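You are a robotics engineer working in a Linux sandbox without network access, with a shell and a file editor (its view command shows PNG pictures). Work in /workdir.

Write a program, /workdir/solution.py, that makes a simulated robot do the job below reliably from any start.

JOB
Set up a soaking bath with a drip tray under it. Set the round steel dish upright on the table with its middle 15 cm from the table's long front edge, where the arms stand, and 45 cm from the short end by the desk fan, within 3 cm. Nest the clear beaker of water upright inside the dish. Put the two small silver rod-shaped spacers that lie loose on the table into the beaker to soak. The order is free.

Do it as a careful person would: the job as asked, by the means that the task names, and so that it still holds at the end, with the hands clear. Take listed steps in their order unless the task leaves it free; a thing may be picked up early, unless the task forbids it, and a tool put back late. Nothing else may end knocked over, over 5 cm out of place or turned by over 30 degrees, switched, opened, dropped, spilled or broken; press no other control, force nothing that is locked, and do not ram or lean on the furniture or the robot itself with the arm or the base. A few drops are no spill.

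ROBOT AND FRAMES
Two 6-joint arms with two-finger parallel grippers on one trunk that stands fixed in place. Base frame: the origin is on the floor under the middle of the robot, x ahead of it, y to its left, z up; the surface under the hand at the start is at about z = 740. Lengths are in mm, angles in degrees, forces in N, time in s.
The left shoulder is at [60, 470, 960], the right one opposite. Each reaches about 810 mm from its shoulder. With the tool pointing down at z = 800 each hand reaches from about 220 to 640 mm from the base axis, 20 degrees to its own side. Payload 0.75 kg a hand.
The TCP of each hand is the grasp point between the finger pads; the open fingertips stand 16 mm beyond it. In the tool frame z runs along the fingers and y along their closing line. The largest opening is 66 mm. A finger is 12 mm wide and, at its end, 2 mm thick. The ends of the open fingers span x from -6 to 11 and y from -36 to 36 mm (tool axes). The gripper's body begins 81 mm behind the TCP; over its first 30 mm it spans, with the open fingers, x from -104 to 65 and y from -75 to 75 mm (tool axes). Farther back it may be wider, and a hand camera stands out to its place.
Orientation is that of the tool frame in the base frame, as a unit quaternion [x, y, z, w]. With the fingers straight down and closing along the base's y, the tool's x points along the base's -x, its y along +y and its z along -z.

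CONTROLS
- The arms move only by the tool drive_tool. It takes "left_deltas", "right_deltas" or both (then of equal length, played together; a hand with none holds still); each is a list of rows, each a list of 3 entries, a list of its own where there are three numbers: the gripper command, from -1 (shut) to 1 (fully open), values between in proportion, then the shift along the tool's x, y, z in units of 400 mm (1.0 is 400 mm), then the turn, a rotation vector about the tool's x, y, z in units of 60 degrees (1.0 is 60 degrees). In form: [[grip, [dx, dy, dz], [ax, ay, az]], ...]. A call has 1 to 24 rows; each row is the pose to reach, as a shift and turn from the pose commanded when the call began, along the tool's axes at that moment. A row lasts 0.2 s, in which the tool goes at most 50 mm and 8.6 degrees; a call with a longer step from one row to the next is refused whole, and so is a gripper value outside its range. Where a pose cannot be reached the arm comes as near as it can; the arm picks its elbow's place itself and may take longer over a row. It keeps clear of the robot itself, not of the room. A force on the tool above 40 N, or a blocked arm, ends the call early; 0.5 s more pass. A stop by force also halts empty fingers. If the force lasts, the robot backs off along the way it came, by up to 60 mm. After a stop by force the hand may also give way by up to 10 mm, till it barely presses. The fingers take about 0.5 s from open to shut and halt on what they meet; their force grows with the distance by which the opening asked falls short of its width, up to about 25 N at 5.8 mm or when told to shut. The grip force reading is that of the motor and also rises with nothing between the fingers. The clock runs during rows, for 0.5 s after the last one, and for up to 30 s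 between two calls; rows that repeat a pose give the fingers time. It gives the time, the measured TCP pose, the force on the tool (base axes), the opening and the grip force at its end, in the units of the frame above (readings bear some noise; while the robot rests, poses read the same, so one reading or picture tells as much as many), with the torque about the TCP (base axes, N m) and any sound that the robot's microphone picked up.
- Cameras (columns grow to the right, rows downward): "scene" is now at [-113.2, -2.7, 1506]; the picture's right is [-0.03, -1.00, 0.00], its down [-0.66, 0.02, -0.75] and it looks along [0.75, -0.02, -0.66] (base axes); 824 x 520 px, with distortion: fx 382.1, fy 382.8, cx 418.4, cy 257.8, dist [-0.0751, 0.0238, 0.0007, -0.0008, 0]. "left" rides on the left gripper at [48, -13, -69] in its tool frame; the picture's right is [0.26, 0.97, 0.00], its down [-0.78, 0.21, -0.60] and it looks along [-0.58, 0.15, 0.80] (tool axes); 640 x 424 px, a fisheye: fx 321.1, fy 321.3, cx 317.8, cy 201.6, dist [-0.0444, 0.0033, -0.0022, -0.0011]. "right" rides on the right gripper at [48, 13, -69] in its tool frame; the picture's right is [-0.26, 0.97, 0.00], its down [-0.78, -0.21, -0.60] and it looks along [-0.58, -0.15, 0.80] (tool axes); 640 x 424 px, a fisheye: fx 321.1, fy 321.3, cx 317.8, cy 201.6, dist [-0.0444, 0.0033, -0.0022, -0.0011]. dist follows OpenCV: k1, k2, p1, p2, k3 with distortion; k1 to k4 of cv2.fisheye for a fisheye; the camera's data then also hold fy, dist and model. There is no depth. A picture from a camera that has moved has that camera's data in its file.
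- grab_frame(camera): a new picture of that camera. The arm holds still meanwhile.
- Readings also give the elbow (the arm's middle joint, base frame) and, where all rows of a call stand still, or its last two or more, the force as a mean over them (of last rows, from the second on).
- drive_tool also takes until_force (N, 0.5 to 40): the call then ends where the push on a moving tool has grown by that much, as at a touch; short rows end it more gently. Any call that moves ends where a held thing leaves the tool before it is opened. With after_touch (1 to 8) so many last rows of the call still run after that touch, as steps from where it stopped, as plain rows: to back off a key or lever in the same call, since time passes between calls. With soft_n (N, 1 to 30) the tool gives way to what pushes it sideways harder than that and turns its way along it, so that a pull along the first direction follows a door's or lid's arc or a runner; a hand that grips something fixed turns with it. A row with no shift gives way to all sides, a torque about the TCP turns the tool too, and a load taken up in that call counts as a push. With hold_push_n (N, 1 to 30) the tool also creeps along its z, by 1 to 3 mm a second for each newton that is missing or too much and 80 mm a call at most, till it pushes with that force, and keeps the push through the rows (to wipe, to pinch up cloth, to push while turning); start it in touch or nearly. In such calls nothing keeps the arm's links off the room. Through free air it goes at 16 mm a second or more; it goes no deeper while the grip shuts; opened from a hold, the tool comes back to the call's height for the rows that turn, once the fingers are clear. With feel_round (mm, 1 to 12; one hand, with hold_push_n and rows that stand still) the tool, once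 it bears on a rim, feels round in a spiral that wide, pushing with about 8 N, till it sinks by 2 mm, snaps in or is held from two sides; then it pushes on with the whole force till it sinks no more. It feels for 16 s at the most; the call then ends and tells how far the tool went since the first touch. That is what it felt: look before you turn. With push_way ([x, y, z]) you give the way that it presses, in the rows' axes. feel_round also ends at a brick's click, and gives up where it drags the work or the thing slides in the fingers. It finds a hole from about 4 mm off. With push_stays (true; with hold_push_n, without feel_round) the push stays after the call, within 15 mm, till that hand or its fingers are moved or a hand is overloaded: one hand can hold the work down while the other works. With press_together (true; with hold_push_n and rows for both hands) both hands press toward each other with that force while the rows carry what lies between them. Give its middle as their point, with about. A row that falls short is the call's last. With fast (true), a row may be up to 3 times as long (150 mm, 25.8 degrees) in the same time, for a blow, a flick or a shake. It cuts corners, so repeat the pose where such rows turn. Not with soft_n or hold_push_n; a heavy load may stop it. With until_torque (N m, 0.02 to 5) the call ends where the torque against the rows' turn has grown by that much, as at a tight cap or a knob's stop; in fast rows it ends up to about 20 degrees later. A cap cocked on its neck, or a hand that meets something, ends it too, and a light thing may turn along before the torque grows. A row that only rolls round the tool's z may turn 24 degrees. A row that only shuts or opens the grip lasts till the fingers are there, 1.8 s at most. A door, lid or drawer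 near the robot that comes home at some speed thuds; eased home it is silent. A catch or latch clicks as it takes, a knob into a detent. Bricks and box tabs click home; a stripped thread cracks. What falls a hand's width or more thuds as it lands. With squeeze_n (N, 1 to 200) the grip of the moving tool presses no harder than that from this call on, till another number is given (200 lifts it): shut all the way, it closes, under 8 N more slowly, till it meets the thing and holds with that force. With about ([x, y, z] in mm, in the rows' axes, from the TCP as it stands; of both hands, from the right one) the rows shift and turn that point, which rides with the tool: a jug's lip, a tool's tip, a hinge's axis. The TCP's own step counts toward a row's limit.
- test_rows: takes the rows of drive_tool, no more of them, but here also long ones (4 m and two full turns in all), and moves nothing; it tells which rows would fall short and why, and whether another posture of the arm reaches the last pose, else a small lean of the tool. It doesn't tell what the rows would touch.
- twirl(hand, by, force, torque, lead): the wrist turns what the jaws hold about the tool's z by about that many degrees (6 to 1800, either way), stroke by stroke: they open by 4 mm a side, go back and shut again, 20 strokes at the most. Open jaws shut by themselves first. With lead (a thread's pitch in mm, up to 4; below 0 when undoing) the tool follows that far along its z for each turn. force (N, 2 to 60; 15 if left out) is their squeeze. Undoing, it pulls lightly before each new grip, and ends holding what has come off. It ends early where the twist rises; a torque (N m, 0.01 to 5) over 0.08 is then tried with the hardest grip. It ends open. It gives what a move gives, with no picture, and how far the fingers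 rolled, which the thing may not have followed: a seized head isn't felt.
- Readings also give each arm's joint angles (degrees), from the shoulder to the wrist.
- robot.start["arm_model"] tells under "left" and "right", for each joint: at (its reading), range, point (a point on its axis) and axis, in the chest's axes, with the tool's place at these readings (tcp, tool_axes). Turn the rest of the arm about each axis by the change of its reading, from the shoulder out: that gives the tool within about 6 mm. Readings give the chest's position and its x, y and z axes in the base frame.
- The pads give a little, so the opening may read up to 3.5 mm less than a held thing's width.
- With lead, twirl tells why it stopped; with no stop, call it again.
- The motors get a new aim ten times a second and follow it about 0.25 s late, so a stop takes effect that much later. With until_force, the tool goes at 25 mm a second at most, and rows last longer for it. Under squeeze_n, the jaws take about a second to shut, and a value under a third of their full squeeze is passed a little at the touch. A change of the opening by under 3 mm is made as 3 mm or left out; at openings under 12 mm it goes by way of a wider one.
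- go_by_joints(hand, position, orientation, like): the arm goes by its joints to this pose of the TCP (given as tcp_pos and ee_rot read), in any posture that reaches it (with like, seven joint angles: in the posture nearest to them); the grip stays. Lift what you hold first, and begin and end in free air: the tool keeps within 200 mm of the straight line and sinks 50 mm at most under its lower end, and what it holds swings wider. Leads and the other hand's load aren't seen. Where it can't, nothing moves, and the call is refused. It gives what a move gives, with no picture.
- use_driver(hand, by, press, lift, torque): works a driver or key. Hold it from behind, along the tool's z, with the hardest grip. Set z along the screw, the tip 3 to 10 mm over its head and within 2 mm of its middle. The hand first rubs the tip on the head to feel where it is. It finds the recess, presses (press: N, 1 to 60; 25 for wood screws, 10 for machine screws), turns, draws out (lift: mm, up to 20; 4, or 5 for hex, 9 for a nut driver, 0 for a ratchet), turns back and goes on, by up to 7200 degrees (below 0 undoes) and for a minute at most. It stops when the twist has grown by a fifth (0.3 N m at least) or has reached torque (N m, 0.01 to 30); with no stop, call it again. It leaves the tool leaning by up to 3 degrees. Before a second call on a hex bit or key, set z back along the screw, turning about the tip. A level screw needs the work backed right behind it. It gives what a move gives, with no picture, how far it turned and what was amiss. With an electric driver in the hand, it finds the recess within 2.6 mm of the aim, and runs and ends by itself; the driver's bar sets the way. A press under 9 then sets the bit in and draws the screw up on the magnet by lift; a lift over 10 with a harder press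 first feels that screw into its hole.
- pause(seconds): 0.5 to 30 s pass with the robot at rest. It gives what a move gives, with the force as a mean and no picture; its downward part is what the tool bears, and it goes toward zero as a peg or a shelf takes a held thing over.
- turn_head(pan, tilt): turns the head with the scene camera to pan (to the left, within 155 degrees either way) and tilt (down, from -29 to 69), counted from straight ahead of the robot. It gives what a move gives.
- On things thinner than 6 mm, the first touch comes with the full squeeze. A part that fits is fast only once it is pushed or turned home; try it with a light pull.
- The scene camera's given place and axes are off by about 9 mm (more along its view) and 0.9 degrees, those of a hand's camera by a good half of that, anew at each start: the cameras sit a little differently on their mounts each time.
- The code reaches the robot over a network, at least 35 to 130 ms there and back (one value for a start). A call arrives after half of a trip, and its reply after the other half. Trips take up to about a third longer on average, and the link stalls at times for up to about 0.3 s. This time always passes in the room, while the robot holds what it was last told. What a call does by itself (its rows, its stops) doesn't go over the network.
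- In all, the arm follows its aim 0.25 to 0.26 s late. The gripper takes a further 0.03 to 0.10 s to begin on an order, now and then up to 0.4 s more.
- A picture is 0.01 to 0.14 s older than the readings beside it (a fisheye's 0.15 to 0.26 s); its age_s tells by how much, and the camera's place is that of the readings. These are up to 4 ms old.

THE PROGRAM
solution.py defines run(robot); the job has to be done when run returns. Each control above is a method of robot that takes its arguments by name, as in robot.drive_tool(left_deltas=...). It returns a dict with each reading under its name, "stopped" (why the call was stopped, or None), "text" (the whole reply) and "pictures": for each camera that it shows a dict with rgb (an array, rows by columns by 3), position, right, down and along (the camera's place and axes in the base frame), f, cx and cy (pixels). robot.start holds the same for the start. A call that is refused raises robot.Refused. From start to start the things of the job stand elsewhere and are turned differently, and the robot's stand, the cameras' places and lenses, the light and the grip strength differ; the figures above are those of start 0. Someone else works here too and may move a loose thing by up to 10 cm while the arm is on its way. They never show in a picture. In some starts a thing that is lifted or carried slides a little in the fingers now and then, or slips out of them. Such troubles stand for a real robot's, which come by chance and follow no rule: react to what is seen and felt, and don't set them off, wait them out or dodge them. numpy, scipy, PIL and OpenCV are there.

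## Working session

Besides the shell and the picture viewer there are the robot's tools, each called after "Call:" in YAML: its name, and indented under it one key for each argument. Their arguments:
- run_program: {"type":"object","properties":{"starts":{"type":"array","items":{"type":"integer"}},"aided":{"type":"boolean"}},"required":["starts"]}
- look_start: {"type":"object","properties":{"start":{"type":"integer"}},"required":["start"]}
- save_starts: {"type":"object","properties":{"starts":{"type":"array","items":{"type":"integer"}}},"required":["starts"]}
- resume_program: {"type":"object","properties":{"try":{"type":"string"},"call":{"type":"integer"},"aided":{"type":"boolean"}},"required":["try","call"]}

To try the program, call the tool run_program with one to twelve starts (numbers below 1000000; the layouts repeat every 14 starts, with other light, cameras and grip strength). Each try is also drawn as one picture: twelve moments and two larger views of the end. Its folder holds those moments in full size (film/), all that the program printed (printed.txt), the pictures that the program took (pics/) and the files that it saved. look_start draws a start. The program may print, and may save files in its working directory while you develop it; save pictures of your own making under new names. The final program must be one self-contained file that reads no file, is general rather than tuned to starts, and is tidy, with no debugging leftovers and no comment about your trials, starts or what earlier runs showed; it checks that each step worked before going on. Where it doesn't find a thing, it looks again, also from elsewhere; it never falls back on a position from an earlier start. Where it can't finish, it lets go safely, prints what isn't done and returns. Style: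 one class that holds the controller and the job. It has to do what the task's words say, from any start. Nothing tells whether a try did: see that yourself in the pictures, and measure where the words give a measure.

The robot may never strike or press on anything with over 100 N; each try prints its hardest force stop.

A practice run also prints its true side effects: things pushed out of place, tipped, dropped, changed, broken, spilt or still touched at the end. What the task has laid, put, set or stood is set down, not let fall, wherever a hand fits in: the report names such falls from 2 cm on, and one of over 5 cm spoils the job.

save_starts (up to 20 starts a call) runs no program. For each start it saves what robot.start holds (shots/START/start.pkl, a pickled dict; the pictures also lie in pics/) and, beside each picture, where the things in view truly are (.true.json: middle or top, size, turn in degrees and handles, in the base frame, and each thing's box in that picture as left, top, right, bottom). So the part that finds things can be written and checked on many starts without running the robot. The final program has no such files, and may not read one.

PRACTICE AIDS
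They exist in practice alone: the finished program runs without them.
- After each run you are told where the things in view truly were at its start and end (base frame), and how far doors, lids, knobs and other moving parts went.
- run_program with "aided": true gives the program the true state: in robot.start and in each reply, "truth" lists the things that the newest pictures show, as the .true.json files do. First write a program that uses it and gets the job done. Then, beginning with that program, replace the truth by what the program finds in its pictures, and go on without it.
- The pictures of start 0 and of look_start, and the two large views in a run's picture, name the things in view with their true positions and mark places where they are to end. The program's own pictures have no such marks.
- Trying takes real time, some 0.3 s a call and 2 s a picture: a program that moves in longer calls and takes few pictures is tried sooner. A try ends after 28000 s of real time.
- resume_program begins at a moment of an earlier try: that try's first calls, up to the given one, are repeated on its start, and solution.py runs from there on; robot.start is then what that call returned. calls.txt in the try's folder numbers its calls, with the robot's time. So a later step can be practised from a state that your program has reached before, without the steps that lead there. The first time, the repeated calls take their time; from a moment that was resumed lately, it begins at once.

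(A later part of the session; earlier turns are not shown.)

```bash
cd /workdir && cat src/e_ctrl.py src/f_look.py
```

```text
class SoakingBath:
    """The controller of both arms and the job."""

    def __init__(self, robot):
        self.robot = robot
        self.reading = dict(robot.start)
        self.arms = {hand: self.new_arm(hand) for hand in SIDE}
        self.calibrated = set()
        self.corner = None          # the table's front corner by the fan
        self.goal = None            # where the dish's middle is to be
        self.rims = {}              # middle of each vessel's rim, as last seen
        self.spacers = []           # the loose spacers, as last seen
        self.overview = []          # the last pictures of the table around them
        self.look_wider = False     # whether the last search for them fell short
        self.soaking = 0            # how many spacers lie in the beaker
        self.held = None            # the hand that holds something, and the pose in which it took it

    # ------------------------------------------------------------ controller

    def new_arm(self, hand):
        model = self.reading["arm_model"][hand]
        chest, origin = np.array(self.reading["chest axes"]).T, np.array(self.reading["chest position"])
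        axes = np.array(model["axis"])[JOINTS] @ chest.T
        return SimpleNamespace(
            axes=axes / np.linalg.norm(axes, axis=1, keepdims=True),
            points=np.array(model["point"])[JOINTS] @ chest.T + origin,
            zero=np.array(model["at"])[JOINTS], limits=np.array(model["range"])[JOINTS],
            tcp=chest @ model["tcp"] + origin,
            tool=Rotation.from_matrix(chest @ np.array(model["tool_axes"]).T).as_matrix(),
            command=self.read_pose(hand), grip=1.0, leads={1: LEAD_UP.copy(), -1: LEAD_DOWN.copy()},
            twist=np.zeros(3), mount=np.zeros(3), table_z=TABLE_Z)

    def read_pose(self, hand):
        return (np.array(self.reading[hand + "_tcp_pos"], float),
                Rotation.from_quat(self.reading[hand + "_ee_rot"]).as_matrix())

    def joints(self, hand):
        rounded = np.array(self.reading[hand + "_joint angles"], float)[JOINTS]
        exact = inverse(self.arms[hand], *self.read_pose(hand), rounded)
        return rounded if exact is None else exact

    def pose(self, hand):
        """The TCP and the tool's true axes."""
        arm = self.arms[hand]
        pos, rot = self.read_pose(hand)
        return pos, turn(arm.twist @ forward(arm, self.joints(hand))[2][3:]) @ rot

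    def gap(self, hand):
        return self.reading[hand + "_finger_gap"]

    def posture(self, hand, pos, rot):
        """The joints for a pose that the arm reaches at ease, else None."""
        arm = self.arms[hand]
        wrist = pos - rot[:, 2] * np.linalg.norm(arm.tcp - arm.points[4])
        links = np.linalg.norm(np.diff(arm.points[[1, 2, 4]], axis=0), axis=1).sum()
        if np.linalg.norm(wrist - arm.points[1]) > links:
            return None
        joints = inverse(arm, pos, rot, arm.zero, arm.twist)
        if joints is None:
            return None
        joints = wrapped(joints)
        within = (joints > arm.limits[:, 0] + 5).all() and (joints < arm.limits[:, 1] - 5).all()
        return joints if within and joints[2] > ELBOW_LEAST and abs(joints[3]) < 70 else None

    def drive(self, hand, aims):
        """Play commanded poses, split where a step is too long. False if the robot cut them short."""
        arm = self.arms[hand]
        steps, (pos, rot) = [], arm.command
        for next_pos, next_rot in aims:
            swing = turn_of(next_rot @ rot.T)
            parts = int(max(np.linalg.norm(next_pos - pos) / 48.0, np.linalg.norm(swing) / 8.3)) + 1
            steps += [(pos + (next_pos - pos) * k / parts, turn(swing * k / parts) @ rot) for k in range(1, parts + 1)]
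            pos, rot = next_pos, next_rot
        for first in range(0, len(steps), 24):
            part, (pos, rot) = steps[first:first + 24], arm.command
            rows = [[arm.grip, (rot.T @ (p - pos) / 400.0).tolist(), (turn_of(rot.T @ r) / 60.0).tolist()]
                    for p, r in part]
            try:
                reply = self.robot.drive_tool(**{hand + "_deltas": rows})
            except self.robot.Refused as refusal:
                raise Trouble(f"a move was refused: {refusal}") from None
            self.reading.update(reply)
            arm.command = part[-1]
            if reply["stopped"] or "out of reach" in reply["text"]:
                arm.command = self.read_pose(hand)
                return False
        return True

    def move(self, hand, pos, rot=None, speed=200.0, gap=None, free=True):
        """Take the TCP straight to a pose, with each joint's command leading it by its friction.

        The leads are learnt from moves that are `free` of touch.
        """
        arm = self.arms[hand]
        start, start_rot = self.pose(hand)
        joints = self.joints(hand)
        pos, rot = np.asarray(pos, float), start_rot if rot is None else rot
        goal = self.posture(hand, pos, rot)
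        tool_turn = turn_of(rot @ start_rot.T) @ UP
        if goal is not None:
            by_joints = (goal - joints) @ (forward(arm, joints)[2] @ UP * [1, 0, 0, 0, 0, 1])
            tool_turn += 360.0 * round((by_joints - tool_turn) / 360.0)
        rest = turn_of(rot @ (turn(UP * tool_turn) @ start_rot).T)
        seconds = max(np.linalg.norm(pos - start) / speed, np.hypot(tool_turn, np.linalg.norm(rest)) / min(30.0, speed / 3))
        count = int(seconds / 0.2 * 1.3) + 2
        pace = np.minimum(1.0, np.minimum(np.arange(1, count + 1), np.arange(count, 0, -1)) / max(1.0, count / 4))
        commanded = inverse(arm, *arm.command, joints)
        lead = np.clip(0.0 if commanded is None else commanded - joints, *np.sort([arm.leads[-1], arm.leads[1]], 0))
        run, aims = np.zeros(6), []
        for share in np.cumsum(pace) / pace.sum():
            waypoint = start + (pos - start) * share, turn(rest * share) @ turn(UP * tool_turn * share) @ start_rot
            following = inverse(arm, *waypoint, joints, arm.twist)
            if following is None:
                raise Trouble(f"the {hand} arm does not reach {np.round(pos)}")
            step, joints = following - joints, following
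            run = np.where(step * run < 0, step, run + step)
            lead = np.where(np.abs(run) < 0.04, lead, np.where(run > 0, arm.leads[1], arm.leads[-1]))
            aims.append(forward(arm, joints + lead)[:2])
        if gap is not None:
            arm.grip = 2.0 * gap / FULL_GAP - 1.0
        if not self.drive(hand, aims + aims[-1:]):
            raise Trouble(self.reading["stopped"] or f"the {hand} arm fell short")
        if free:
            short = np.clip(joints - self.joints(hand), -0.6, 0.6)
            for way, leads in arm.leads.items():
                leads += 0.6 * short * (way * run > 0.4)

    def settle(self, hand, pos, rot=None, speed=200.0, gap=None, within=1.5):
        """Move, and correct what the soft joints leave."""
        rot = self.pose(hand)[1] if rot is None else rot
        for _ in range(3):
            self.move(hand, pos, rot, speed, gap)
            if np.abs(self.pose(hand)[0] - pos).max() < within:
                break

    def set_gap(self, hand, gap):
        arm = self.arms[hand]
        arm.grip = 2.0 * gap / FULL_GAP - 1.0
        self.drive(hand, [arm.command] * 3)

    def look(self, camera):
        """A new picture, with the camera's calibrated pose."""
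        picture = self.robot.grab_frame(camera=camera)["pictures"][camera]
        rgb = picture["rgb"].astype(np.float32)
        view = SimpleNamespace(
            rgb=rgb, grey=rgb.mean(2), pos=np.array(picture["position"], float),
            axes=Rotation.from_matrix(np.array([picture[k] for k in ("right", "down", "along")]).T).as_matrix(),
            matrix=np.array([[picture["f"], 0, picture["cx"]], [0, picture["fy"], picture["cy"]], [0, 0, 1.0]]),
            dist=np.array(picture["dist"], float), fisheye=picture["model"] == "fisheye",
            clear=np.ones(rgb.shape[:2], np.float32), table_z=TABLE_Z)
        if camera in self.arms:
            arm = self.arms[camera]
            view.tcp, view.tool = self.pose(camera)
            view.wrist, view.gap, view.table_z = forward(arm, self.joints(camera))[2][3:], self.gap(camera), arm.table_z
            correction = turn(arm.twist @ view.wrist)
            view.pos = view.tcp + correction @ (view.pos - view.tcp) + view.tool @ arm.mount
            view.axes = correction @ view.axes
            view.clear = clear_of_fingers(view)
        return view

    def rise(self, hand, z=SAFE_Z):
        """Draw the hand back along its fingers till it is this high."""
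        pos, rot = self.pose(hand)
        if pos[2] < z - 8:
            back = pos + rot[:, 2] * (z - pos[2]) / rot[2, 2]
            self.move(hand, back, speed=120.0)

    def travel(self, hand, pos, rot, gap=None, speed=200.0):
        """Go to a pose high over the table, without sweeping anything on the way."""
        self.rise(hand, min(SAFE_Z, pos[2]))
        self.move(hand, pos, rot, speed, gap)

    def touch_down(self, hand, pos, rot):
        """Lower the hand to about this pose, and on till it or its load rests on something."""
        self.move(hand, pos + 4.0 * UP, rot, speed=80.0, free=False)
        for depth in (0.0, 4.0, 8.0, 12.0, 16.0):
            before = self.pose(hand)[0][2]
            self.move(hand, pos - depth * UP, rot, speed=40.0, free=False)
            z = self.pose(hand)[0][2]
            if before - z < 1.2 and z > pos[2] - depth + 2.0:
                return

    def park(self, hand):
        self.travel(hand, np.array([250.0, SIDE[hand] * 330.0, TABLE_Z + 260]), pointing(), FULL_GAP)

    def calibrate(self, hand):
        """Find the wrist's offsets and the camera's place from pictures along a short tour."""
        arm, views = self.arms[hand], []
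        tour = [(260, 300, 270), (260, 140, 270), (370, 130, 210), (360, 290, 200), (230, 220, 200), (310, 60, 240)]
        for count, (x, y, height) in enumerate(tour, 1):
            self.move(hand, [x, SIDE[hand] * y, TABLE_Z + height], pointing(), gap=FULL_GAP)
            views.append(self.look(hand))
            if count >= 4:
                twist, mount = wrist_twist(views), mount_shift(views)
                if twist is not None and mount is not None:
                    arm.twist, arm.mount = twist, mount
                    self.calibrated.add(hand)
                    return
        raise Trouble(f"the {hand} hand's camera could not be calibrated")

    # ------------------------------------------------------------ looking

    def look_at(self, hand, point, sight=SURVEY_SIGHT, yaw=0.0):
        """A picture with the point at `sight` in tool axes, the tool leaning as far as reach demands."""
        outward = bearing(point - self.arms[hand].points[1])
        for lean in (0.0, 8.0, 16.0, 24.0, 32.0):
            rot = pointing(yaw, lean, outward)
            if self.posture(hand, point - rot @ sight, rot) is not None:
                self.travel(hand, point - rot @ sight, rot, None if self.held else FULL_GAP)
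                return self.look(hand)
        return None

    def survey(self, hand, wide=False):
        """Pictures of this hand's side of the table, one after the other; `wide` ones from other places."""
        first = 200.0 if self.corner is None else self.corner[0] + 50.0
        columns = WIDE_COLUMNS[hand] if wide else COLUMNS[hand]
        for count, y in enumerate(columns):
            for x in (0.0, 100.0, 200.0)[::-1 if count % 2 else 1]:
                view = self.look_at(hand, np.array([first + x + 30.0 * wide, y, TABLE_Z]), yaw=-30.0 * SIDE[hand] * wide)
                if view is not None:
                    yield view

    def strip(self, centre=None, reach=150.0):
        """The rectangle of the table in which the loose things can be, or its part around a point."""
        low, high = self.corner[:2] - [0.0, 1050.0], self.corner[:2] + [340.0, -10.0]
        if centre is None:
            return low, high
        centre = np.clip(centre[:2], low, high)
        return np.maximum(low, centre - reach), np.minimum(high, centre + reach)

    def measure_edge(self, views, inside, outward, span, yaw):
        """Find a table's edge in these pictures, then measure it from nearly above, as it is rounded."""
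        rough = find_edge(views, inside, outward, span)
        view = rough and self.look_at("left", rough[0] - 40.0 * rough[1], yaw=yaw)
        edge = view and find_edge([view], rough[0] - 40.0 * rough[1], outward, 80.0)
        return edge if edge and apart(edge[0], rough[0]) < 30 else None

    def find_table(self):
        """Measure the table's front edge and its end by the fan, and from them the dish's place."""
        views = []
        for wide in (False, True):
            views += self.survey("left", wide)
            front = self.measure_edge(views, np.array([430.0, 20.0, TABLE_Z]), 180.0, 200.0, -90.0)
            end = front and self.measure_edge(views, np.array([front[0][0] + 140.0, 180.0, TABLE_Z]), 90.0, 80.0, 0.0)
            if end:
                normals, offsets = np.array([front[1], end[1]])[:, :2], np.array([front[0] @ front[1], end[0] @ end[1]])
                self.corner = np.array([front[0][0], end[0][1], TABLE_Z])
                self.goal = np.append(np.linalg.solve(normals, offsets - [FROM_FRONT, FROM_END]), TABLE_Z)
                self.note_rim(DISH, views)
                return
        raise Trouble("the table's edges were not found")

    def note_rim(self, vessel, views):
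        """Remember where these pictures show a vessel best."""
        rims = [rim for rim in (find_rim(view, vessel, *self.strip()) for view in views) if rim]
        if rims:
            self.rims[vessel.name] = max(rims, key=lambda rim: rim.support).level

    def places_to_look(self, vessel, hand):
        """Where a vessel was, and then where new pictures show something like it."""
        if vessel.name in self.rims:
            yield self.rims[vessel.name]
        for wide in (False, True):
            for view in self.survey(hand, wide):
                rim = find_rim(view, vessel, *self.strip())
                if rim:
                    yield rim.level

    def inspect(self, vessel, hand=None):
        """Measure a vessel's rim from above, seeking it if it is not where it was."""
        hand = hand or vessel.hand
        for guess in self.places_to_look(vessel, hand):
            for _ in range(3):
                view = self.look_at(hand, guess, vessel.sight)
                rim = view and find_rim(view, vessel, *self.strip(guess))
                if not rim:
                    break
                if apart(rim.centre, guess) < 15 and is_rim(vessel, rim, 0.5):
                    self.rims[vessel.name] = rim.centre
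                    return rim
                guess = rim.level
        raise Trouble(f"the {vessel.name} was not found")

    def confirm(self, vessel, hand):
        """Look from where the hand is: the vessel's rim if it still stands where it did, else None."""
        rim = fit_rim(self.look(hand), self.rims[vessel.name], vessel.radius)
        return rim if is_rim(vessel, rim, 0.2) else None

    def hidden(self, view, point):
        """Whether a vessel is in the line of sight to a point on the table."""
        return any(off_path(self.rims[vessel.name], point, crossing(view, point, self.rims[vessel.name][2]))
                   < vessel.radius for vessel in (DISH, BEAKER) if vessel.name in self.rims)

    def find_spacers(self):
        """Look over the table for the beaker and for the spacers that are still to soak, the clearest first."""
        self.overview = list(self.survey("right"))
        if self.look_wider:
            self.overview += self.survey("right", wide=True)
        if BEAKER.name not in self.rims:
            self.note_rim(BEAKER, self.overview)
        groups = []
        for view in self.overview:
            for rod in find_rods(view, *self.strip()):
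                if not self.hidden(view, rod.centre):
                    group = next((group for group in groups if apart(group[0].centre, rod.centre) < 14), None)
                    if group is None:
                        groups.append([rod])
                    else:
                        group.append(rod)
        groups.sort(key=lambda group: -sum(rod.sharpness for rod in group))
        self.spacers = [max(group, key=lambda rod: rod.sharpness) for group in groups[:SPACER_COUNT - self.soaking]]

    def spacer_near(self, rod, reach):
        """Look from where the hand is, and measure a spacer anew."""
        view = self.look("right")
        seen = min(find_rods(view, *self.strip(rod.centre, reach)), default=None,
                   key=lambda other: apart(other.centre, rod.centre))
        if seen is None or apart(seen.centre, rod.centre) > reach:
            seen = fit_rod(view, at_height(rod.centre, view.table_z + SPACER_WIDTH / 2))
        if seen.sharpness < 0.45 * max(1.0, rod.sharpness) or abs(wrapped(seen.yaw - rod.yaw, 180.0)) > 25:
            raise Trouble("the spacer is no longer where it was")
        return seen
```

```bash
cd /workdir && cat src/g_job.py src/z_run.py dev/full.py lg.sh dv.py mont.py
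```

```text
    # ------------------------------------------------------------ planning

    def spacer_grasp(self, rod, rims, margin=12.0):
        """Tool axes with which the right hand can take a spacer among these vessels, or None."""
        outward = bearing(rod.centre - self.arms["right"].points[1])
        yaws = sorted((rod.yaw, rod.yaw + 180.0), key=lambda yaw: abs(wrapped(yaw - outward / 2)))
        for lean in (0.0, 7.0, 14.0):
            for yaw in yaws:
                rot = pointing(yaw, lean, outward)
                pos = rod.centre - rot @ PAD
                if (room(pos, rot, SPACER_GAP, rims) > margin
                        and all(self.posture("right", pos - back * rot[:, 2], rot) is not None for back in (0, 125))):
                    return rot
        return None

    def wall_grasp(self, vessel, rim, shifts):
        """The pose in which to pinch a vessel's wall so that it can be carried through these shifts."""
        outward, options = bearing(rim.centre + shifts[-1] - self.arms[vessel.hand].points[1]), []
        for side in range(-90, 91, 15):
            inward = outward + side
            if vessel is BEAKER and rim.spout is not None and abs(wrapped(inward + 180 - rim.spout)) < 40:
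                continue
            for yaw in (inward - 90, inward + 90):
                for lean in (0.0, 8.0, 16.0):
                    rot = turn(heading(inward) * lean * -np.sign(side)) @ pointing(yaw, vessel.flare, inward)
                    pos = rim.centre - heading(inward) * vessel.pinch - vessel.depth * UP - rot[:, 0] * PAD[0]
                    options.append((8 * lean + abs(side) + abs(wrapped(yaw)) / 3, pos, rot))
        others = {name: centre for name, centre in self.rims.items() if name != vessel.name}
        for _, pos, rot in sorted(options, key=lambda option: option[0]):
            ends = pos, pos + shifts[-1]
            passed = [pos + shift for shift in shifts] + [end - 70.0 * rot[:, 2] for end in ends]
            if (all(self.posture(vessel.hand, point, rot) is not None for point in passed)
                    and all(room(end, rot, WALL_GAP, others) > 8 for end in ends)):
                return pos, rot
        raise Trouble(f"there is no way to take the {vessel.name}")

    def in_dish(self, point):
        return apart(point, self.rims[DISH.name]) < DISH.radius - BEAKER.radius

    def route(self, vessel, start, end):
        """Shifts that carry a vessel just over the table, and the beaker over the dish's rim; the last sets it down."""
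        way = at_height(end - start, 0.0)
        over = [share for share in np.linspace(0.0, 1.0, 41)
                if apart(start + share * way, self.rims[DISH.name]) < DISH.radius + BEAKER.radius + 20]
        if vessel is DISH or not over:
            return [LIFT * UP, way + LIFT * UP, way]
        table = -DISH.floor * self.in_dish(start) * UP
        low, high = table + LIFT * UP, table + (DISH.height + 22.0) * UP
        before = [low, over[0] * way + low] if over[0] > 0 else []
        after = [over[-1] * way + low, way + low] if over[-1] < 1 else []
        return (before + [over[0] * way + high, over[-1] * way + high] + after
                + [way + table + DISH.floor * self.in_dish(end) * UP])

    def blocks_dish(self, beaker, margin=25.0):
        return off_path(beaker, self.rims[DISH.name], self.goal) < DISH.radius + BEAKER.radius + margin

    def free_spot(self):
        """The nearest bare spot for the beaker that leaves the spacers and the dish's way free."""
        beaker = self.rims[BEAKER.name]
        spots = grid((self.corner[0] + 90, -600), (self.corner[0] + 200, -130), beaker[2], 25.0).reshape(-1, 3)
        for spot in sorted(spots, key=lambda spot: apart(spot, beaker)):
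            if (apart(spot, beaker) > 40 and not self.blocks_dish(spot, 45.0) and is_bare(self.overview, spot, 45.0)
                    and all(self.spacer_grasp(rod, {BEAKER.name: spot}, 30.0) is not None for rod in self.spacers)):
                return spot
        raise Trouble("there is no free spot for the beaker")

    # ------------------------------------------------------------ handling

    def grip(self, hand, name):
        """Shut the fingers on something thin."""
        pose = self.pose(hand)
        self.set_gap(hand, 0.0)
        self.held = hand, *pose
        self.check_hold(name)

    def check_hold(self, name):
        if self.gap(self.held[0]) < EMPTY_GAP:
            self.held = None
            raise Trouble(f"the {name} is not in the fingers")

    def let_go(self, pos, rot):
        """Set down what is held, ease off, open the fingers and draw them back."""
        hand = self.held[0]
        self.touch_down(hand, pos, rot)
        self.move(hand, self.pose(hand)[0] - UP, speed=40.0, free=False)
        self.set_gap(hand, WALL_GAP)
        self.held = None
        self.move(hand, self.pose(hand)[0] - 60.0 * rot[:, 2], speed=80.0)

    def carry(self, vessel, rim, target):
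        """Take a vessel by its wall and stand it at a target."""
        hand = vessel.hand
        pos, rot = self.wall_grasp(vessel, rim, self.route(vessel, rim.centre, target))
        self.travel(hand, pos - rot[:, 2] * max(70.0, SAFE_Z - pos[2]), rot, WALL_GAP)
        self.move(hand, pos - rot[:, 2] * 55.0, rot)
        near = self.confirm(vessel, hand)
        if not near:
            raise Trouble(f"the {vessel.name} is no longer where it was")
        pos = pos + near.level - rim.centre
        self.settle(hand, pos - rot[:, 2] * 40.0, rot, speed=80.0, within=2.5)
        self.move(hand, pos, rot, speed=60.0, free=False)
        self.grip(hand, vessel.name)
        pos, shifts = self.held[1], self.route(vessel, near.level, target)
        for shift in shifts[:-1]:
            self.settle(hand, pos + shift, rot, speed=90.0, within=5.0)
            self.rims[vessel.name] = near.level + at_height(shift, 0.0)
            self.check_hold(vessel.name)
        if vessel is BEAKER and self.in_dish(target):
            self.confirm(DISH, hand)
        self.let_go(pos + shifts[-1], rot)
        self.rims[vessel.name] = near.level + shifts[-1]

    def move_beaker_aside(self):
        self.park("left")
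        rim = self.inspect(BEAKER)
        self.carry(BEAKER, rim, self.free_spot())
        self.inspect(BEAKER)

    def take_spacer(self, rod):
        """Take a spacer off the table, aiming anew from ever nearer."""
        rot = self.spacer_grasp(rod, self.rims)
        self.travel("right", rod.centre - rot @ PAD - 125.0 * rot[:, 2], rot, SPACER_GAP)
        seen = self.spacer_near(rod, 12.0)
        rot = turn(UP * wrapped(seen.yaw - rod.yaw, 180.0)) @ rot
        self.move("right", seen.centre - rot @ PAD - 45.0 * rot[:, 2], rot, speed=120.0)
        pos = self.spacer_near(seen, 8.0).centre - rot @ PAD - SPACER_WIDTH / 2 * UP
        self.settle("right", pos + 14.0 * UP, rot, speed=80.0, within=2.0)
        self.touch_down("right", pos, rot)
        self.grip("right", "spacer")
        self.move("right", self.held[1] + 50.0 * UP, rot, speed=100.0)
        self.check_hold("spacer")
        if self.gap("right") > SPACER_WIDTH + 2.5:
            raise Trouble("the fingers hold something wider than a spacer")

    def over_beaker(self, yaw):
        """Upright tool axes, near this yaw, with which the right hand reaches into the beaker."""
        for more in (0, 30, -30, 60, -60, 90, -90):
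            rot = pointing(yaw + more)
            if all(self.posture("right", self.rims[BEAKER.name] + z * UP - rot @ PAD, rot) is not None
                   for z in (30.0, -RELEASE_DEPTH)):
                return rot
        return None

    def soak_spacer(self):
        """Lower the held spacer as far into the beaker as the fingers fit, and let go of it there."""
        pos, rot = self.pose("right")
        beaker, rot = self.rims[BEAKER.name], self.over_beaker(bearing(-rot[:, 0]))
        beside = at_height(beaker + 95.0 * heading(bearing(pos - beaker)), pos[2])
        self.move("right", beside, rot, speed=150.0)
        self.travel("right", beaker + 20.0 * UP - rot @ PAD, rot, speed=150.0)
        self.check_hold("spacer")
        rim = self.confirm(BEAKER, "right")
        if not rim:
            raise Trouble("the beaker is no longer where it was")
        self.rims[BEAKER.name] = rim.centre
        mouth = rim.centre - rot @ PAD
        self.settle("right", mouth - 15.0 * UP, rot, speed=60.0, within=2.0)
        if not self.confirm(BEAKER, "right"):
            raise Trouble("the fingers are not in the beaker")
        self.move("right", mouth - RELEASE_DEPTH * UP, rot, speed=40.0, free=False)
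        self.check_hold("spacer")
        self.set_gap("right", 12.0)
        self.set_gap("right", 0.0)
        if self.gap("right") < EMPTY_GAP:
            self.held = None
            self.soaking += 1
        self.move("right", mouth + 30.0 * UP, rot, speed=80.0)
        if self.held:
            raise Trouble("the spacer did not leave the fingers")

    def recover(self):
        """After a mishap, put back what is still held and lift the hands clear."""
        if self.held and self.gap(self.held[0]) >= EMPTY_GAP:
            hand, pos, rot = self.held
            if apart(self.pose(hand)[0], pos) > 15:
                self.rise(hand, pos[2] + (130.0 if pos[2] < TABLE_Z + 25 else LIFT))
                self.move(hand, at_height(pos, self.pose(hand)[0][2]), rot, speed=90.0)
            self.let_go(pos, rot)
        self.held = None
        for hand in SIDE:
            self.rise(hand)

    # ------------------------------------------------------------ the job

    def prepare(self):
        """Calibrate both arms, measure the table and find the dish."""
        if "left" not in self.calibrated:
            self.park("right")
            self.calibrate("left")
        if self.goal is None:
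            self.find_table()
        self.arms["left"].table_z = self.inspect(DISH).centre[2] - DISH.height
        self.park("left")
        self.calibrate("right")

    def soak_spacers(self):
        """Put the spacers into the beaker, moving that aside if the hand has no room beside it."""
        self.find_spacers()
        rim = self.inspect(BEAKER)
        self.arms["right"].table_z = rim.centre[2] - BEAKER.height - DISH.floor * self.in_dish(rim.centre)
        while self.spacers:
            if self.over_beaker(0.0) is None or any(self.spacer_grasp(rod, self.rims) is None for rod in self.spacers):
                self.move_beaker_aside()
            rod = self.spacers.pop(0)
            if self.spacer_grasp(rod, self.rims) is None:
                raise Trouble("the hand has no room at a spacer")
            self.take_spacer(rod)
            self.soak_spacer()
        rim = self.inspect(BEAKER)
        seen = rods_in_beaker(rim.view, rim.centre)
        if self.soaking < SPACER_COUNT and round(seen) < SPACER_COUNT:
            self.look_wider = True
            raise Trouble("a spacer was not found")

    def place_dish(self):
        """Stand the dish at its place, moving the beaker out of its way first."""
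        for _ in range(4):
            self.park("right")
            rim = self.inspect(DISH)
            if apart(rim.centre, self.goal) < 10:
                return
            if self.blocks_dish(self.rims[BEAKER.name]):
                self.move_beaker_aside()
            else:
                self.carry(DISH, rim, self.goal)
        raise Trouble("the dish is not at its place")

    def nest_beaker(self):
        """Stand the beaker in the middle of the dish."""
        self.park("left")
        for _ in range(3):
            dish = self.inspect(DISH, "right").centre
            rim = self.inspect(BEAKER)
            if apart(rim.centre, dish) < 18 and abs(rim.centre[2] - dish[2] - BEAKER.height - DISH.floor + DISH.height) < 10:
                return
            self.carry(BEAKER, rim, dish)
        raise Trouble("the beaker does not stand in the dish")

    def check_dish(self):
        self.park("right")
        if apart(self.inspect(DISH).centre, self.goal) > 18:
            raise Trouble("the dish has left its place")

    def attempt(self, step, tries):
        """Do a step, starting it anew after each mishap; whether it was done."""
        for _ in range(tries):
            try:
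                step()
                return True
            except Trouble as trouble:
                print(f"Trying again: {trouble}.")
            try:
                self.recover()
            except Trouble as trouble:
                print(f"While getting clear: {trouble}.")
        return False

    def run(self):
        if self.attempt(self.prepare, 3):
            self.attempt(self.soak_spacers, 8)
            self.attempt(self.place_dish, 5)
            self.attempt(self.nest_beaker, 5)
            self.attempt(self.check_dish, 1)
        self.park("left")


def run(robot):
    SoakingBath(robot).run()
def run(robot):
    s=Dev(robot)
    def wrap(n):
        f=getattr(s,n)
        def g(*a,**k):
            s.tag=n; s.say('>>',n,*[x.name for x in a if hasattr(x,'name')]); o=f(*a,**k)
            if n in('inspect','confirm'): s.say('   =',o and (o.centre,o.level,'%.2f %.2f %.2f'%(o.shown,o.support,o.lined),o.spout),[(x['centre'],x.get('tilt')) for x in s.things(a[0].name)])
            if n=='spacer_near': s.say('   =',o.centre,o.yaw,round(o.sharpness,2),[(x['centre'],x['yaw']) for x in s.things('spacer')])
            if n=='measure_edge': s.say('   =',o and (o[0],bearing(o[1])))
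            if n=='find_table': s.say('   =',s.corner,s.goal,s.rims)
            if n=='find_spacers': s.say('   =',s.rims,[(r.centre,r.yaw,round(r.sharpness,2)) for r in s.spacers])
            if n in('grip','let_go','soak_spacer','set_gap'): s.say('   gap',s.gap('left'),s.gap('right'))
            if n in('grip','let_go','soak_spacer') and PEEK: s.peek('dish','beaker','spacer')
            return o
        g.__name__=n; setattr(s,n,g)
    PEEK='truth' in robot.start
    for n in 'calibrate find_table find_spacers inspect confirm grip let_go carry take_spacer soak_spacer recover spacer_near measure_edge'.split(): wrap(n)
    try: s.run()
    except Exception: print(traceback.format_exc()[-900:])
    s.save()
#!/bin/bash
# lg.sh run t0 t1 [pattern to keep]
sed 's/array//g; s/np.float64//g; s/np.float32//g; s/99999999*[0-9]//g; s/00000000*[0-9]//g' runs/$1/log.txt | awk -v a=$2 -v b=$3 '$1>=a && $1<=b' | grep -v "look \|set_gap\|   gap\|touch_down" | sed 's/  */ /g; s/\[ /[/g' | grep -E "${4:-.}" | cut -c1-${5:-170}
import pickle,glob,sys,numpy as np,cv2,importlib
from types import SimpleNamespace
import sol
from sol import *
from mont import mont
np.set_printoptions(precision=1,suppress=True,linewidth=200)
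def views(run):
    out=[]
    for d in pickle.load(open(run+'/log.pkl','rb')):
        v=SimpleNamespace(**d); v.u8=v.rgb; v.rgb=v.rgb.astype(np.float32); v.grey=v.rgb.mean(2)
        v.clear=np.ones_like(v.grey) if v.cam=='scene' else clear_of_fingers(v); v.run=run; v.i=len(out); out.append(v)
    return out
def tr(v,k): return [x for x in v.truth if k in x['name']]
def dots(im,U,col=(0,0,255),f=1):
    for u in np.reshape(U,(-1,2))*f:
        if np.abs(u).max()<5000: cv2.circle(im,(int(round(u[0]*8)),int(round(u[1]*8))),8,col,-1,cv2.LINE_AA,3)
def overlay(v):
    im=v.u8[...,::-1].copy()
    for x in tr(v,'dish'): dots(im,project(v,circle(at_height(x['centre'],782),73)))
    for x in tr(v,'beaker'): dots(im,project(v,circle(at_height(x['centre'],x['foot_top_z'][1]),35,30)))
    for x in tr(v,'spacer'): dots(im,project(v,[x['centre']]))
    for x in tr(v,'strip'):
        f=x['top'][0]-135; l=x['top'][1]+590
        dots(im,project(v,np.r_[np.linspace([f,l,740],[f,l-1000,740],70),np.linspace([f,l,740],[f+400,l,740],30)]))
    cv2.drawContours(im,cv2.findContours((v.clear>.5).astype(np.uint8),cv2.RETR_LIST,cv2.CHAIN_APPROX_NONE)[0],-1,(0,255,0),1)
    cv2.putText(im,f'{v.run[5:]} {v.i} {v.tag}',(5,415),0,.6,(255,255,0),2)
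    return cv2.resize(im,(640,424))
if __name__=='__main__':
    V=views(sys.argv[1]); mont([overlay(V[int(i)]) for i in sys.argv[3:]],3,float(sys.argv[2]))
from camlib import *
import sys
def mont(ims,cols=3,f=1.,out='v/a.png'):
    ims=list(ims)
    while len(ims)%cols: ims.append(ims[0]*0)
    im=np.vstack([np.hstack(ims[i:i+cols]) for i in range(0,len(ims),cols)])
    cv2.imwrite(out,cv2.resize(im,None,fx=f,fy=f,interpolation=cv2.INTER_AREA if f<1 else cv2.INTER_CUBIC))
if __name__=='__main__':
    L=pickle.load(open(sys.argv[1]+'/log.pkl','rb'))
    mont([L[int(i)]['pic']['rgb'][...,::-1] for i in sys.argv[3:]],3,float(sys.argv[2]))
```

```bash
cd /workdir && cat dev/hook.py; ls runs; ./lg.sh 010_start1 0 900 " = |TRUE|stopped|>>" 190 | head -120
```

```text
import pickle, time as _time, traceback
np.set_printoptions(precision=1,suppress=True,linewidth=200)
class Dev(SoakingBath):
    def __init__(s,robot):
        s.log=[]; s.f=open('log.txt','w'); s.truth={}; s.tag=''
        grab=robot.grab_frame
        class R:
            def __getattr__(_,k): return getattr(robot,k)
            def grab_frame(_,**k):
                o=grab(**k); s.now=o.get('truth',[]); s.taken=o.get('taken'); return o
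        super().__init__(R())
    def say(s,*a): print('%.1f'%s.reading['time'],*a,file=s.f,flush=True)
    def things(s,k): return [x for x in s.now if k in x['name']]
    def peek(s,*k):
        s.robot.grab_frame(camera='scene'); s.say('   TRUE',[(x['name'].split()[-1],x['centre'],x['yaw'],x['tilt']) for n in k for x in s.things(n)])
    def move(s,hand,pos,rot=None,*a,**k):
        try: super().move(hand,pos,rot,*a,**k)
        finally:
            p,R=s.pose(hand); s.say(hand[0],'move',np.array(pos,float),'err',p-pos,'' if rot is None else turn_of(R@rot.T),'gap',s.gap(hand),'F',s.reading[hand+'_wrist_force'],s.reading['stopped'] or '')
    def look(s,c):
        v=super().look(c); d=dict(vars(v)); d['rgb']=v.rgb.astype(np.uint8); d.pop('grey'); d['clear']=np.packbits(v.clear>.5)
        d.update(cam=c,tag=s.tag,truth=[x for x in s.now if any(k in x['name'] for k in('dish','beaker','spacer','strip'))],time=s.reading['time']); s.log.append(d); s.say('look',c,len(s.log)-1,s.tag); return v
    def save(s): pickle.dump(s.log,open('log.pkl','wb'))
002_start0
003_start0
004_start0
005_start1
005_start2
005_start3
006_start5
007_start0
007_start1
007_start2
007_start3
007_start4
007_start6
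007_start7
009_start0
010_start1
010_start11
010_start3
010_start4
010_start5
2.2 >> calibrate
11.5 >> find_table
24.7 >> measure_edge
29.8 = None
43.6 >> measure_edge
47.5 = (([244. , 20.6, 740. ]), 179.96586019078495)
47.5 >> measure_edge
52.5 = (([385. , 425.3, 740. ]), 97.08564262180772)
52.5 = [244. 425.3 740. ] [394. -27. 740.] {'dish': ([385.7, 181.5, 782. ])}
52.5 >> inspect dish
56.8 = (([386.2, 179. , 769.7]), ([382.7, 178.6, 782. ]), '0.98 0.75 0.08', None) [([390.0, 187.0, 761.0], 0)]
59.2 >> calibrate
67.2 >> find_spacers
79.9 = {'dish': ([386.2, 179. , 769.7]), 'beaker': ([351.8, -260.4, 835. ])} [(([489.4, -280.9, 742.8]), -34.0, (1.32)), (([463.8, -139.1, 742.8]), -4.0, (1.16))]
79.9 >> inspect beaker
85.0 = (([355.1, -259.2, 835.6]), ([355.3, -259.2, 835. ]), '1.00 0.94 0.94', -63.4) [([356.0, -259.0, 787.0], 0)]
85.0 >> take_spacer
87.8 >> spacer_near
87.8 = [489.3 -280.3 743.3] -30.0 1.18 [([492.0, -279.0, 743.0], 148.0), ([466.0, -138.0, 743.0], 175.0)]
90.0 >> spacer_near
90.0 = [488.8 -280.3 743.3] -28.0 1.09 [([492.0, -279.0, 743.0], 148.0), ([466.0, -138.0, 743.0], 175.0)]
96.7 >> grip
98.1 TRUE [('dish', [390.0, 187.0, 761.0], 2.0, 0), ('beaker', [356.0, -259.0, 787.0], 121.0, 0), ('spacer', [495.0, -279.0, 743.0], 151.0, 4), ('spacer', [466.0, -138.0, 743.0], 175.0, 0)]
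100.1 >> soak_spacer
105.2 >> confirm beaker
105.2 = (([352.8, -259. , 835. ]), ([352.6, -258.8, 835.6]), '0.60 0.60 0.60', None) [([356.0, -259.0, 787.0], 0)]
107.3 r move [355.4 -260.5 836. ] err [0. -0.1 0.2] [0. -0.3 0.1] gap 0.0 F [1.0, 0.6, -0.7] stopped in row 6 (right hand): the held thing left the tool; the commanded pose is now the measur
107.3 >> recover
108.9 >> find_spacers
121.0 = {'dish': ([386.2, 179. , 769.7]), 'beaker': ([352.8, -259. , 835. ])} [(([463.5, -139.5, 743.3]), -4.0, (1.23))]
121.0 >> inspect beaker
124.1 = (([354.2, -260. , 835.1]), ([354.1, -259.9, 835.6]), '1.00 0.93 0.93', -66.) [([356.0, -259.0, 787.0], 0)]
124.1 >> take_spacer
126.5 >> spacer_near
126.5 = [464.4 -139.9 742.8] -10.0 1.18 [([356.0, -256.0, 747.0], -123.0), ([466.0, -138.0, 743.0], 175.0)]
128.6 >> spacer_near
128.6 = [465.4 -140.2 742.8] 0.0 1.07 [([356.0, -256.0, 747.0], -123.0), ([466.0, -138.0, 743.0], 175.0)]
136.1 >> grip
137.4 TRUE [('dish', [390.0, 187.0, 761.0], 2.0, 0), ('beaker', [356.0, -259.0, 787.0], 121.0, 0), ('spacer', [356.0, -256.0, 747.0], -123.0, 0), ('spacer', [466.0, -137.0, 743.0], 171.0, 1)
139.3 >> soak_spacer
144.5 >> confirm beaker
144.5 = (([353.2, -259.5, 834.8]), ([353.1, -259.5, 835.1]), '0.64 0.64 0.64', None) [([356.0, -259.0, 787.0], 0)]
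147.8 >> confirm beaker
147.8 = (([353.5, -258.9, 835.6]), ([354. , -259.1, 834.8]), '0.44 0.44 0.44', None) [([356.0, -259.0, 787.0], 0)]
154.9 TRUE [('dish', [390.0, 187.0, 761.0], 2.0, 0), ('beaker', [356.0, -258.0, 787.0], 120.0, 0), ('spacer', [357.0, -256.0, 747.0], -122.0, 0), ('spacer', [345.0, -256.0, 749.0], 160.0, 17
154.9 >> inspect beaker
156.5 = (([353.6, -259.6, 836.7]), ([354. , -259.7, 835.1]), '1.00 0.94 0.94', -63.4) [([356.0, -258.0, 787.0], 0)]
156.5 >> recover
156.5 >> find_spacers
187.2 = {'dish': ([386.2, 179. , 769.7]), 'beaker': ([353.6, -259.6, 836.7])} []
187.2 >> inspect beaker
191.9 = (([353.6, -259.5, 834.5]), ([353.4, -259.5, 835.1]), '1.00 0.93 0.93', -66.) [([356.0, -258.0, 787.0], 0)]
191.9 >> inspect beaker
193.2 = (([353.6, -259.3, 836.2]), ([354. , -259.4, 834.5]), '0.97 0.92 0.92', -63.4) [([356.0, -258.0, 787.0], 0)]
193.2 >> recover
193.2 >> find_spacers
224.0 = {'dish': ([386.2, 179. , 769.7]), 'beaker': ([353.6, -259.3, 836.2])} []
224.0 >> inspect beaker
228.8 = (([352.8, -259.6, 836.2]), ([353.1, -259.7, 834.5]), '1.00 0.94 0.94', -66.) [([356.0, -258.0, 787.0], 0)]
228.8 >> inspect beaker
230.2 = (([353.6, -259.5, 835.6]), ([353.4, -259.5, 836.2]), '1.00 0.94 0.94', -66.) [([356.0, -258.0, 787.0], 0)]
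230.2 >> recover
230.2 >> find_spacers
261.0 = {'dish': ([386.2, 179. , 769.7]), 'beaker': ([353.6, -259.5, 835.6])} []
261.0 >> inspect beaker
266.0 = (([353.3, -259.7, 834. ]), ([352.8, -259.6, 836.2]), '0.94 0.88 0.88', -66.) [([356.0, -258.0, 787.0], 0)]
266.0 >> inspect beaker
267.3 = (([352.5, -259.2, 835.1]), ([352.7, -259.3, 834. ]), '1.00 0.94 0.94', -66.) [([356.0, -258.0, 787.0], 0)]
267.3 >> recover
267.3 >> find_spacers
298.1 = {'dish': ([386.2, 179. , 769.7]), 'beaker': ([352.5, -259.2, 835.1])} []
298.1 >> inspect beaker
303.2 = (([353.2, -260. , 835.1]), ([353.4, -260. , 834. ]), '1.00 0.94 0.94', -66.) [([356.0, -258.0, 787.0], 0)]
303.2 >> inspect beaker
304.5 = (([353.4, -259.7, 834.6]), ([353.2, -259.6, 835.1]), '1.00 0.94 0.94', -66.) [([356.0, -258.0, 787.0], 0)]
304.5 >> recover
304.5 >> find_spacers
335.3 = {'dish': ([386.2, 179. , 769.7]), 'beaker': ([353.4, -259.7, 834.6])} []
335.3 >> inspect beaker
340.3 = (([353.5, -259.3, 834.1]), ([353.2, -259.2, 835.1]), '1.00 0.94 0.94', -63.4) [([356.0, -258.0, 787.0], 0)]
340.3 >> inspect beaker
341.7 = (([353.6, -259.6, 835.7]), ([354. , -259.7, 834.1]), '1.00 0.94 0.94', -66.) [([356.0, -258.0, 787.0], 0)]
341.7 >> recover
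341.7 >> find_spacers
372.7 = {'dish': ([386.2, 179. , 769.7]), 'beaker': ([353.6, -259.6, 835.7])} []
372.7 >> inspect beaker
377.4 = (([353.1, -260. , 835.7]), ([353.4, -260.1, 834.1]), '1.00 0.94 0.94', -66.) [([356.0, -258.0, 787.0], 0)]
377.4 >> inspect beaker
378.7 = (([353.7, -259.5, 835.2]), ([353.5, -259.5, 835.7]), '1.00 0.93 0.93', -66.) [([356.0, -258.0, 787.0], 0)]
378.7 >> recover
381.1 >> inspect dish
383.4 = (([386.4, 180.7, 780.7]), ([389.9, 181.3, 769.7]), '0.93 0.68 0.09', None) [([390.0, 187.0, 761.0], 0)]
383.4 >> carry dish
387.7 >> confirm dish
387.7 = (([387.3, 175. , 777.9]), ([385.2, 176.3, 780.7]), '0.39 0.24 0.00', None) [([390.0, 187.0, 761.0], 0)]
391.1 >> grip
392.5 TRUE [('dish', [381.0, 172.0, 761.0], -14.0, 0), ('beaker', [356.0, -258.0, 787.0], 120.0, 0)]
399.0 >> let_go
406.9 TRUE [('dish', [390.0, -26.0, 761.0], -14.0, 0), ('beaker', [356.0, -258.0, 787.0], 120.0, 0)]
408.1 >> inspect dish
412.5 = (([389. , -35.1, 776.2]), ([391.4, -35.7, 769.7]), '0.86 0.61 0.00', None) [([390.0, -26.0, 761.0], 0)]
416.0 >> inspect dish
419.2 = (([388.6, -28.9, 782.7]), ([388.6, -28.9, 782.7]), '0.89 0.75 0.06', 114.0) [([390.0, -26.0, 761.0], 0)]
419.2 >> inspect beaker
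421.9 = (([353.7, -259.6, 835.2]), ([353.6, -259.6, 835.7]), '1.00 0.94 0.94', -66.) [([356.0, -258.0, 787.0], 0)]
421.9 >> carry beaker
425.9 >> confirm beaker
425.9 = (([354. , -259.3, 836.2]), ([354.5, -259.4, 835.2]), '0.73 0.73 0.73', None) [([356.0, -258.0, 787.0], 0)]
429.3 >> grip
430.6 TRUE [('dish', [390.0, -26.0, 761.0], -14.0, 0), ('beaker', [352.0, -258.0, 788.0], 127.0, 2)]
439.4 >> confirm dish
439.4 = (([387.9, -27.5, 783.2]), ([388. , -27.6, 782.7]), '0.42 0.36 0.06', 56.) [([390.0, -26.0, 761.0], 0)]
439.4 >> let_go
449.3 TRUE [('dish', [390.0, -26.0, 761.0], -14.0, 0), ('beaker', [388.0, -24.0, 801.0], 127.0, 0)]
449.3 >> inspect dish
452.0 = (([388.5, -28.4, 783.4]), ([388.8, -28.4, 782.7]), '1.00 0.85 0.07', 117.0) [([390.0, -26.0, 761.0], 0)]
452.0 >> inspect beaker
492.6 >> recover
494.1 >> inspect dish
496.6 = (([388. , -28.2, 784.2]), ([388.5, -28.3, 782.7]), '0.94 0.82 0.07', 119.) [([390.0, -26.0, 761.0], 0)]
```

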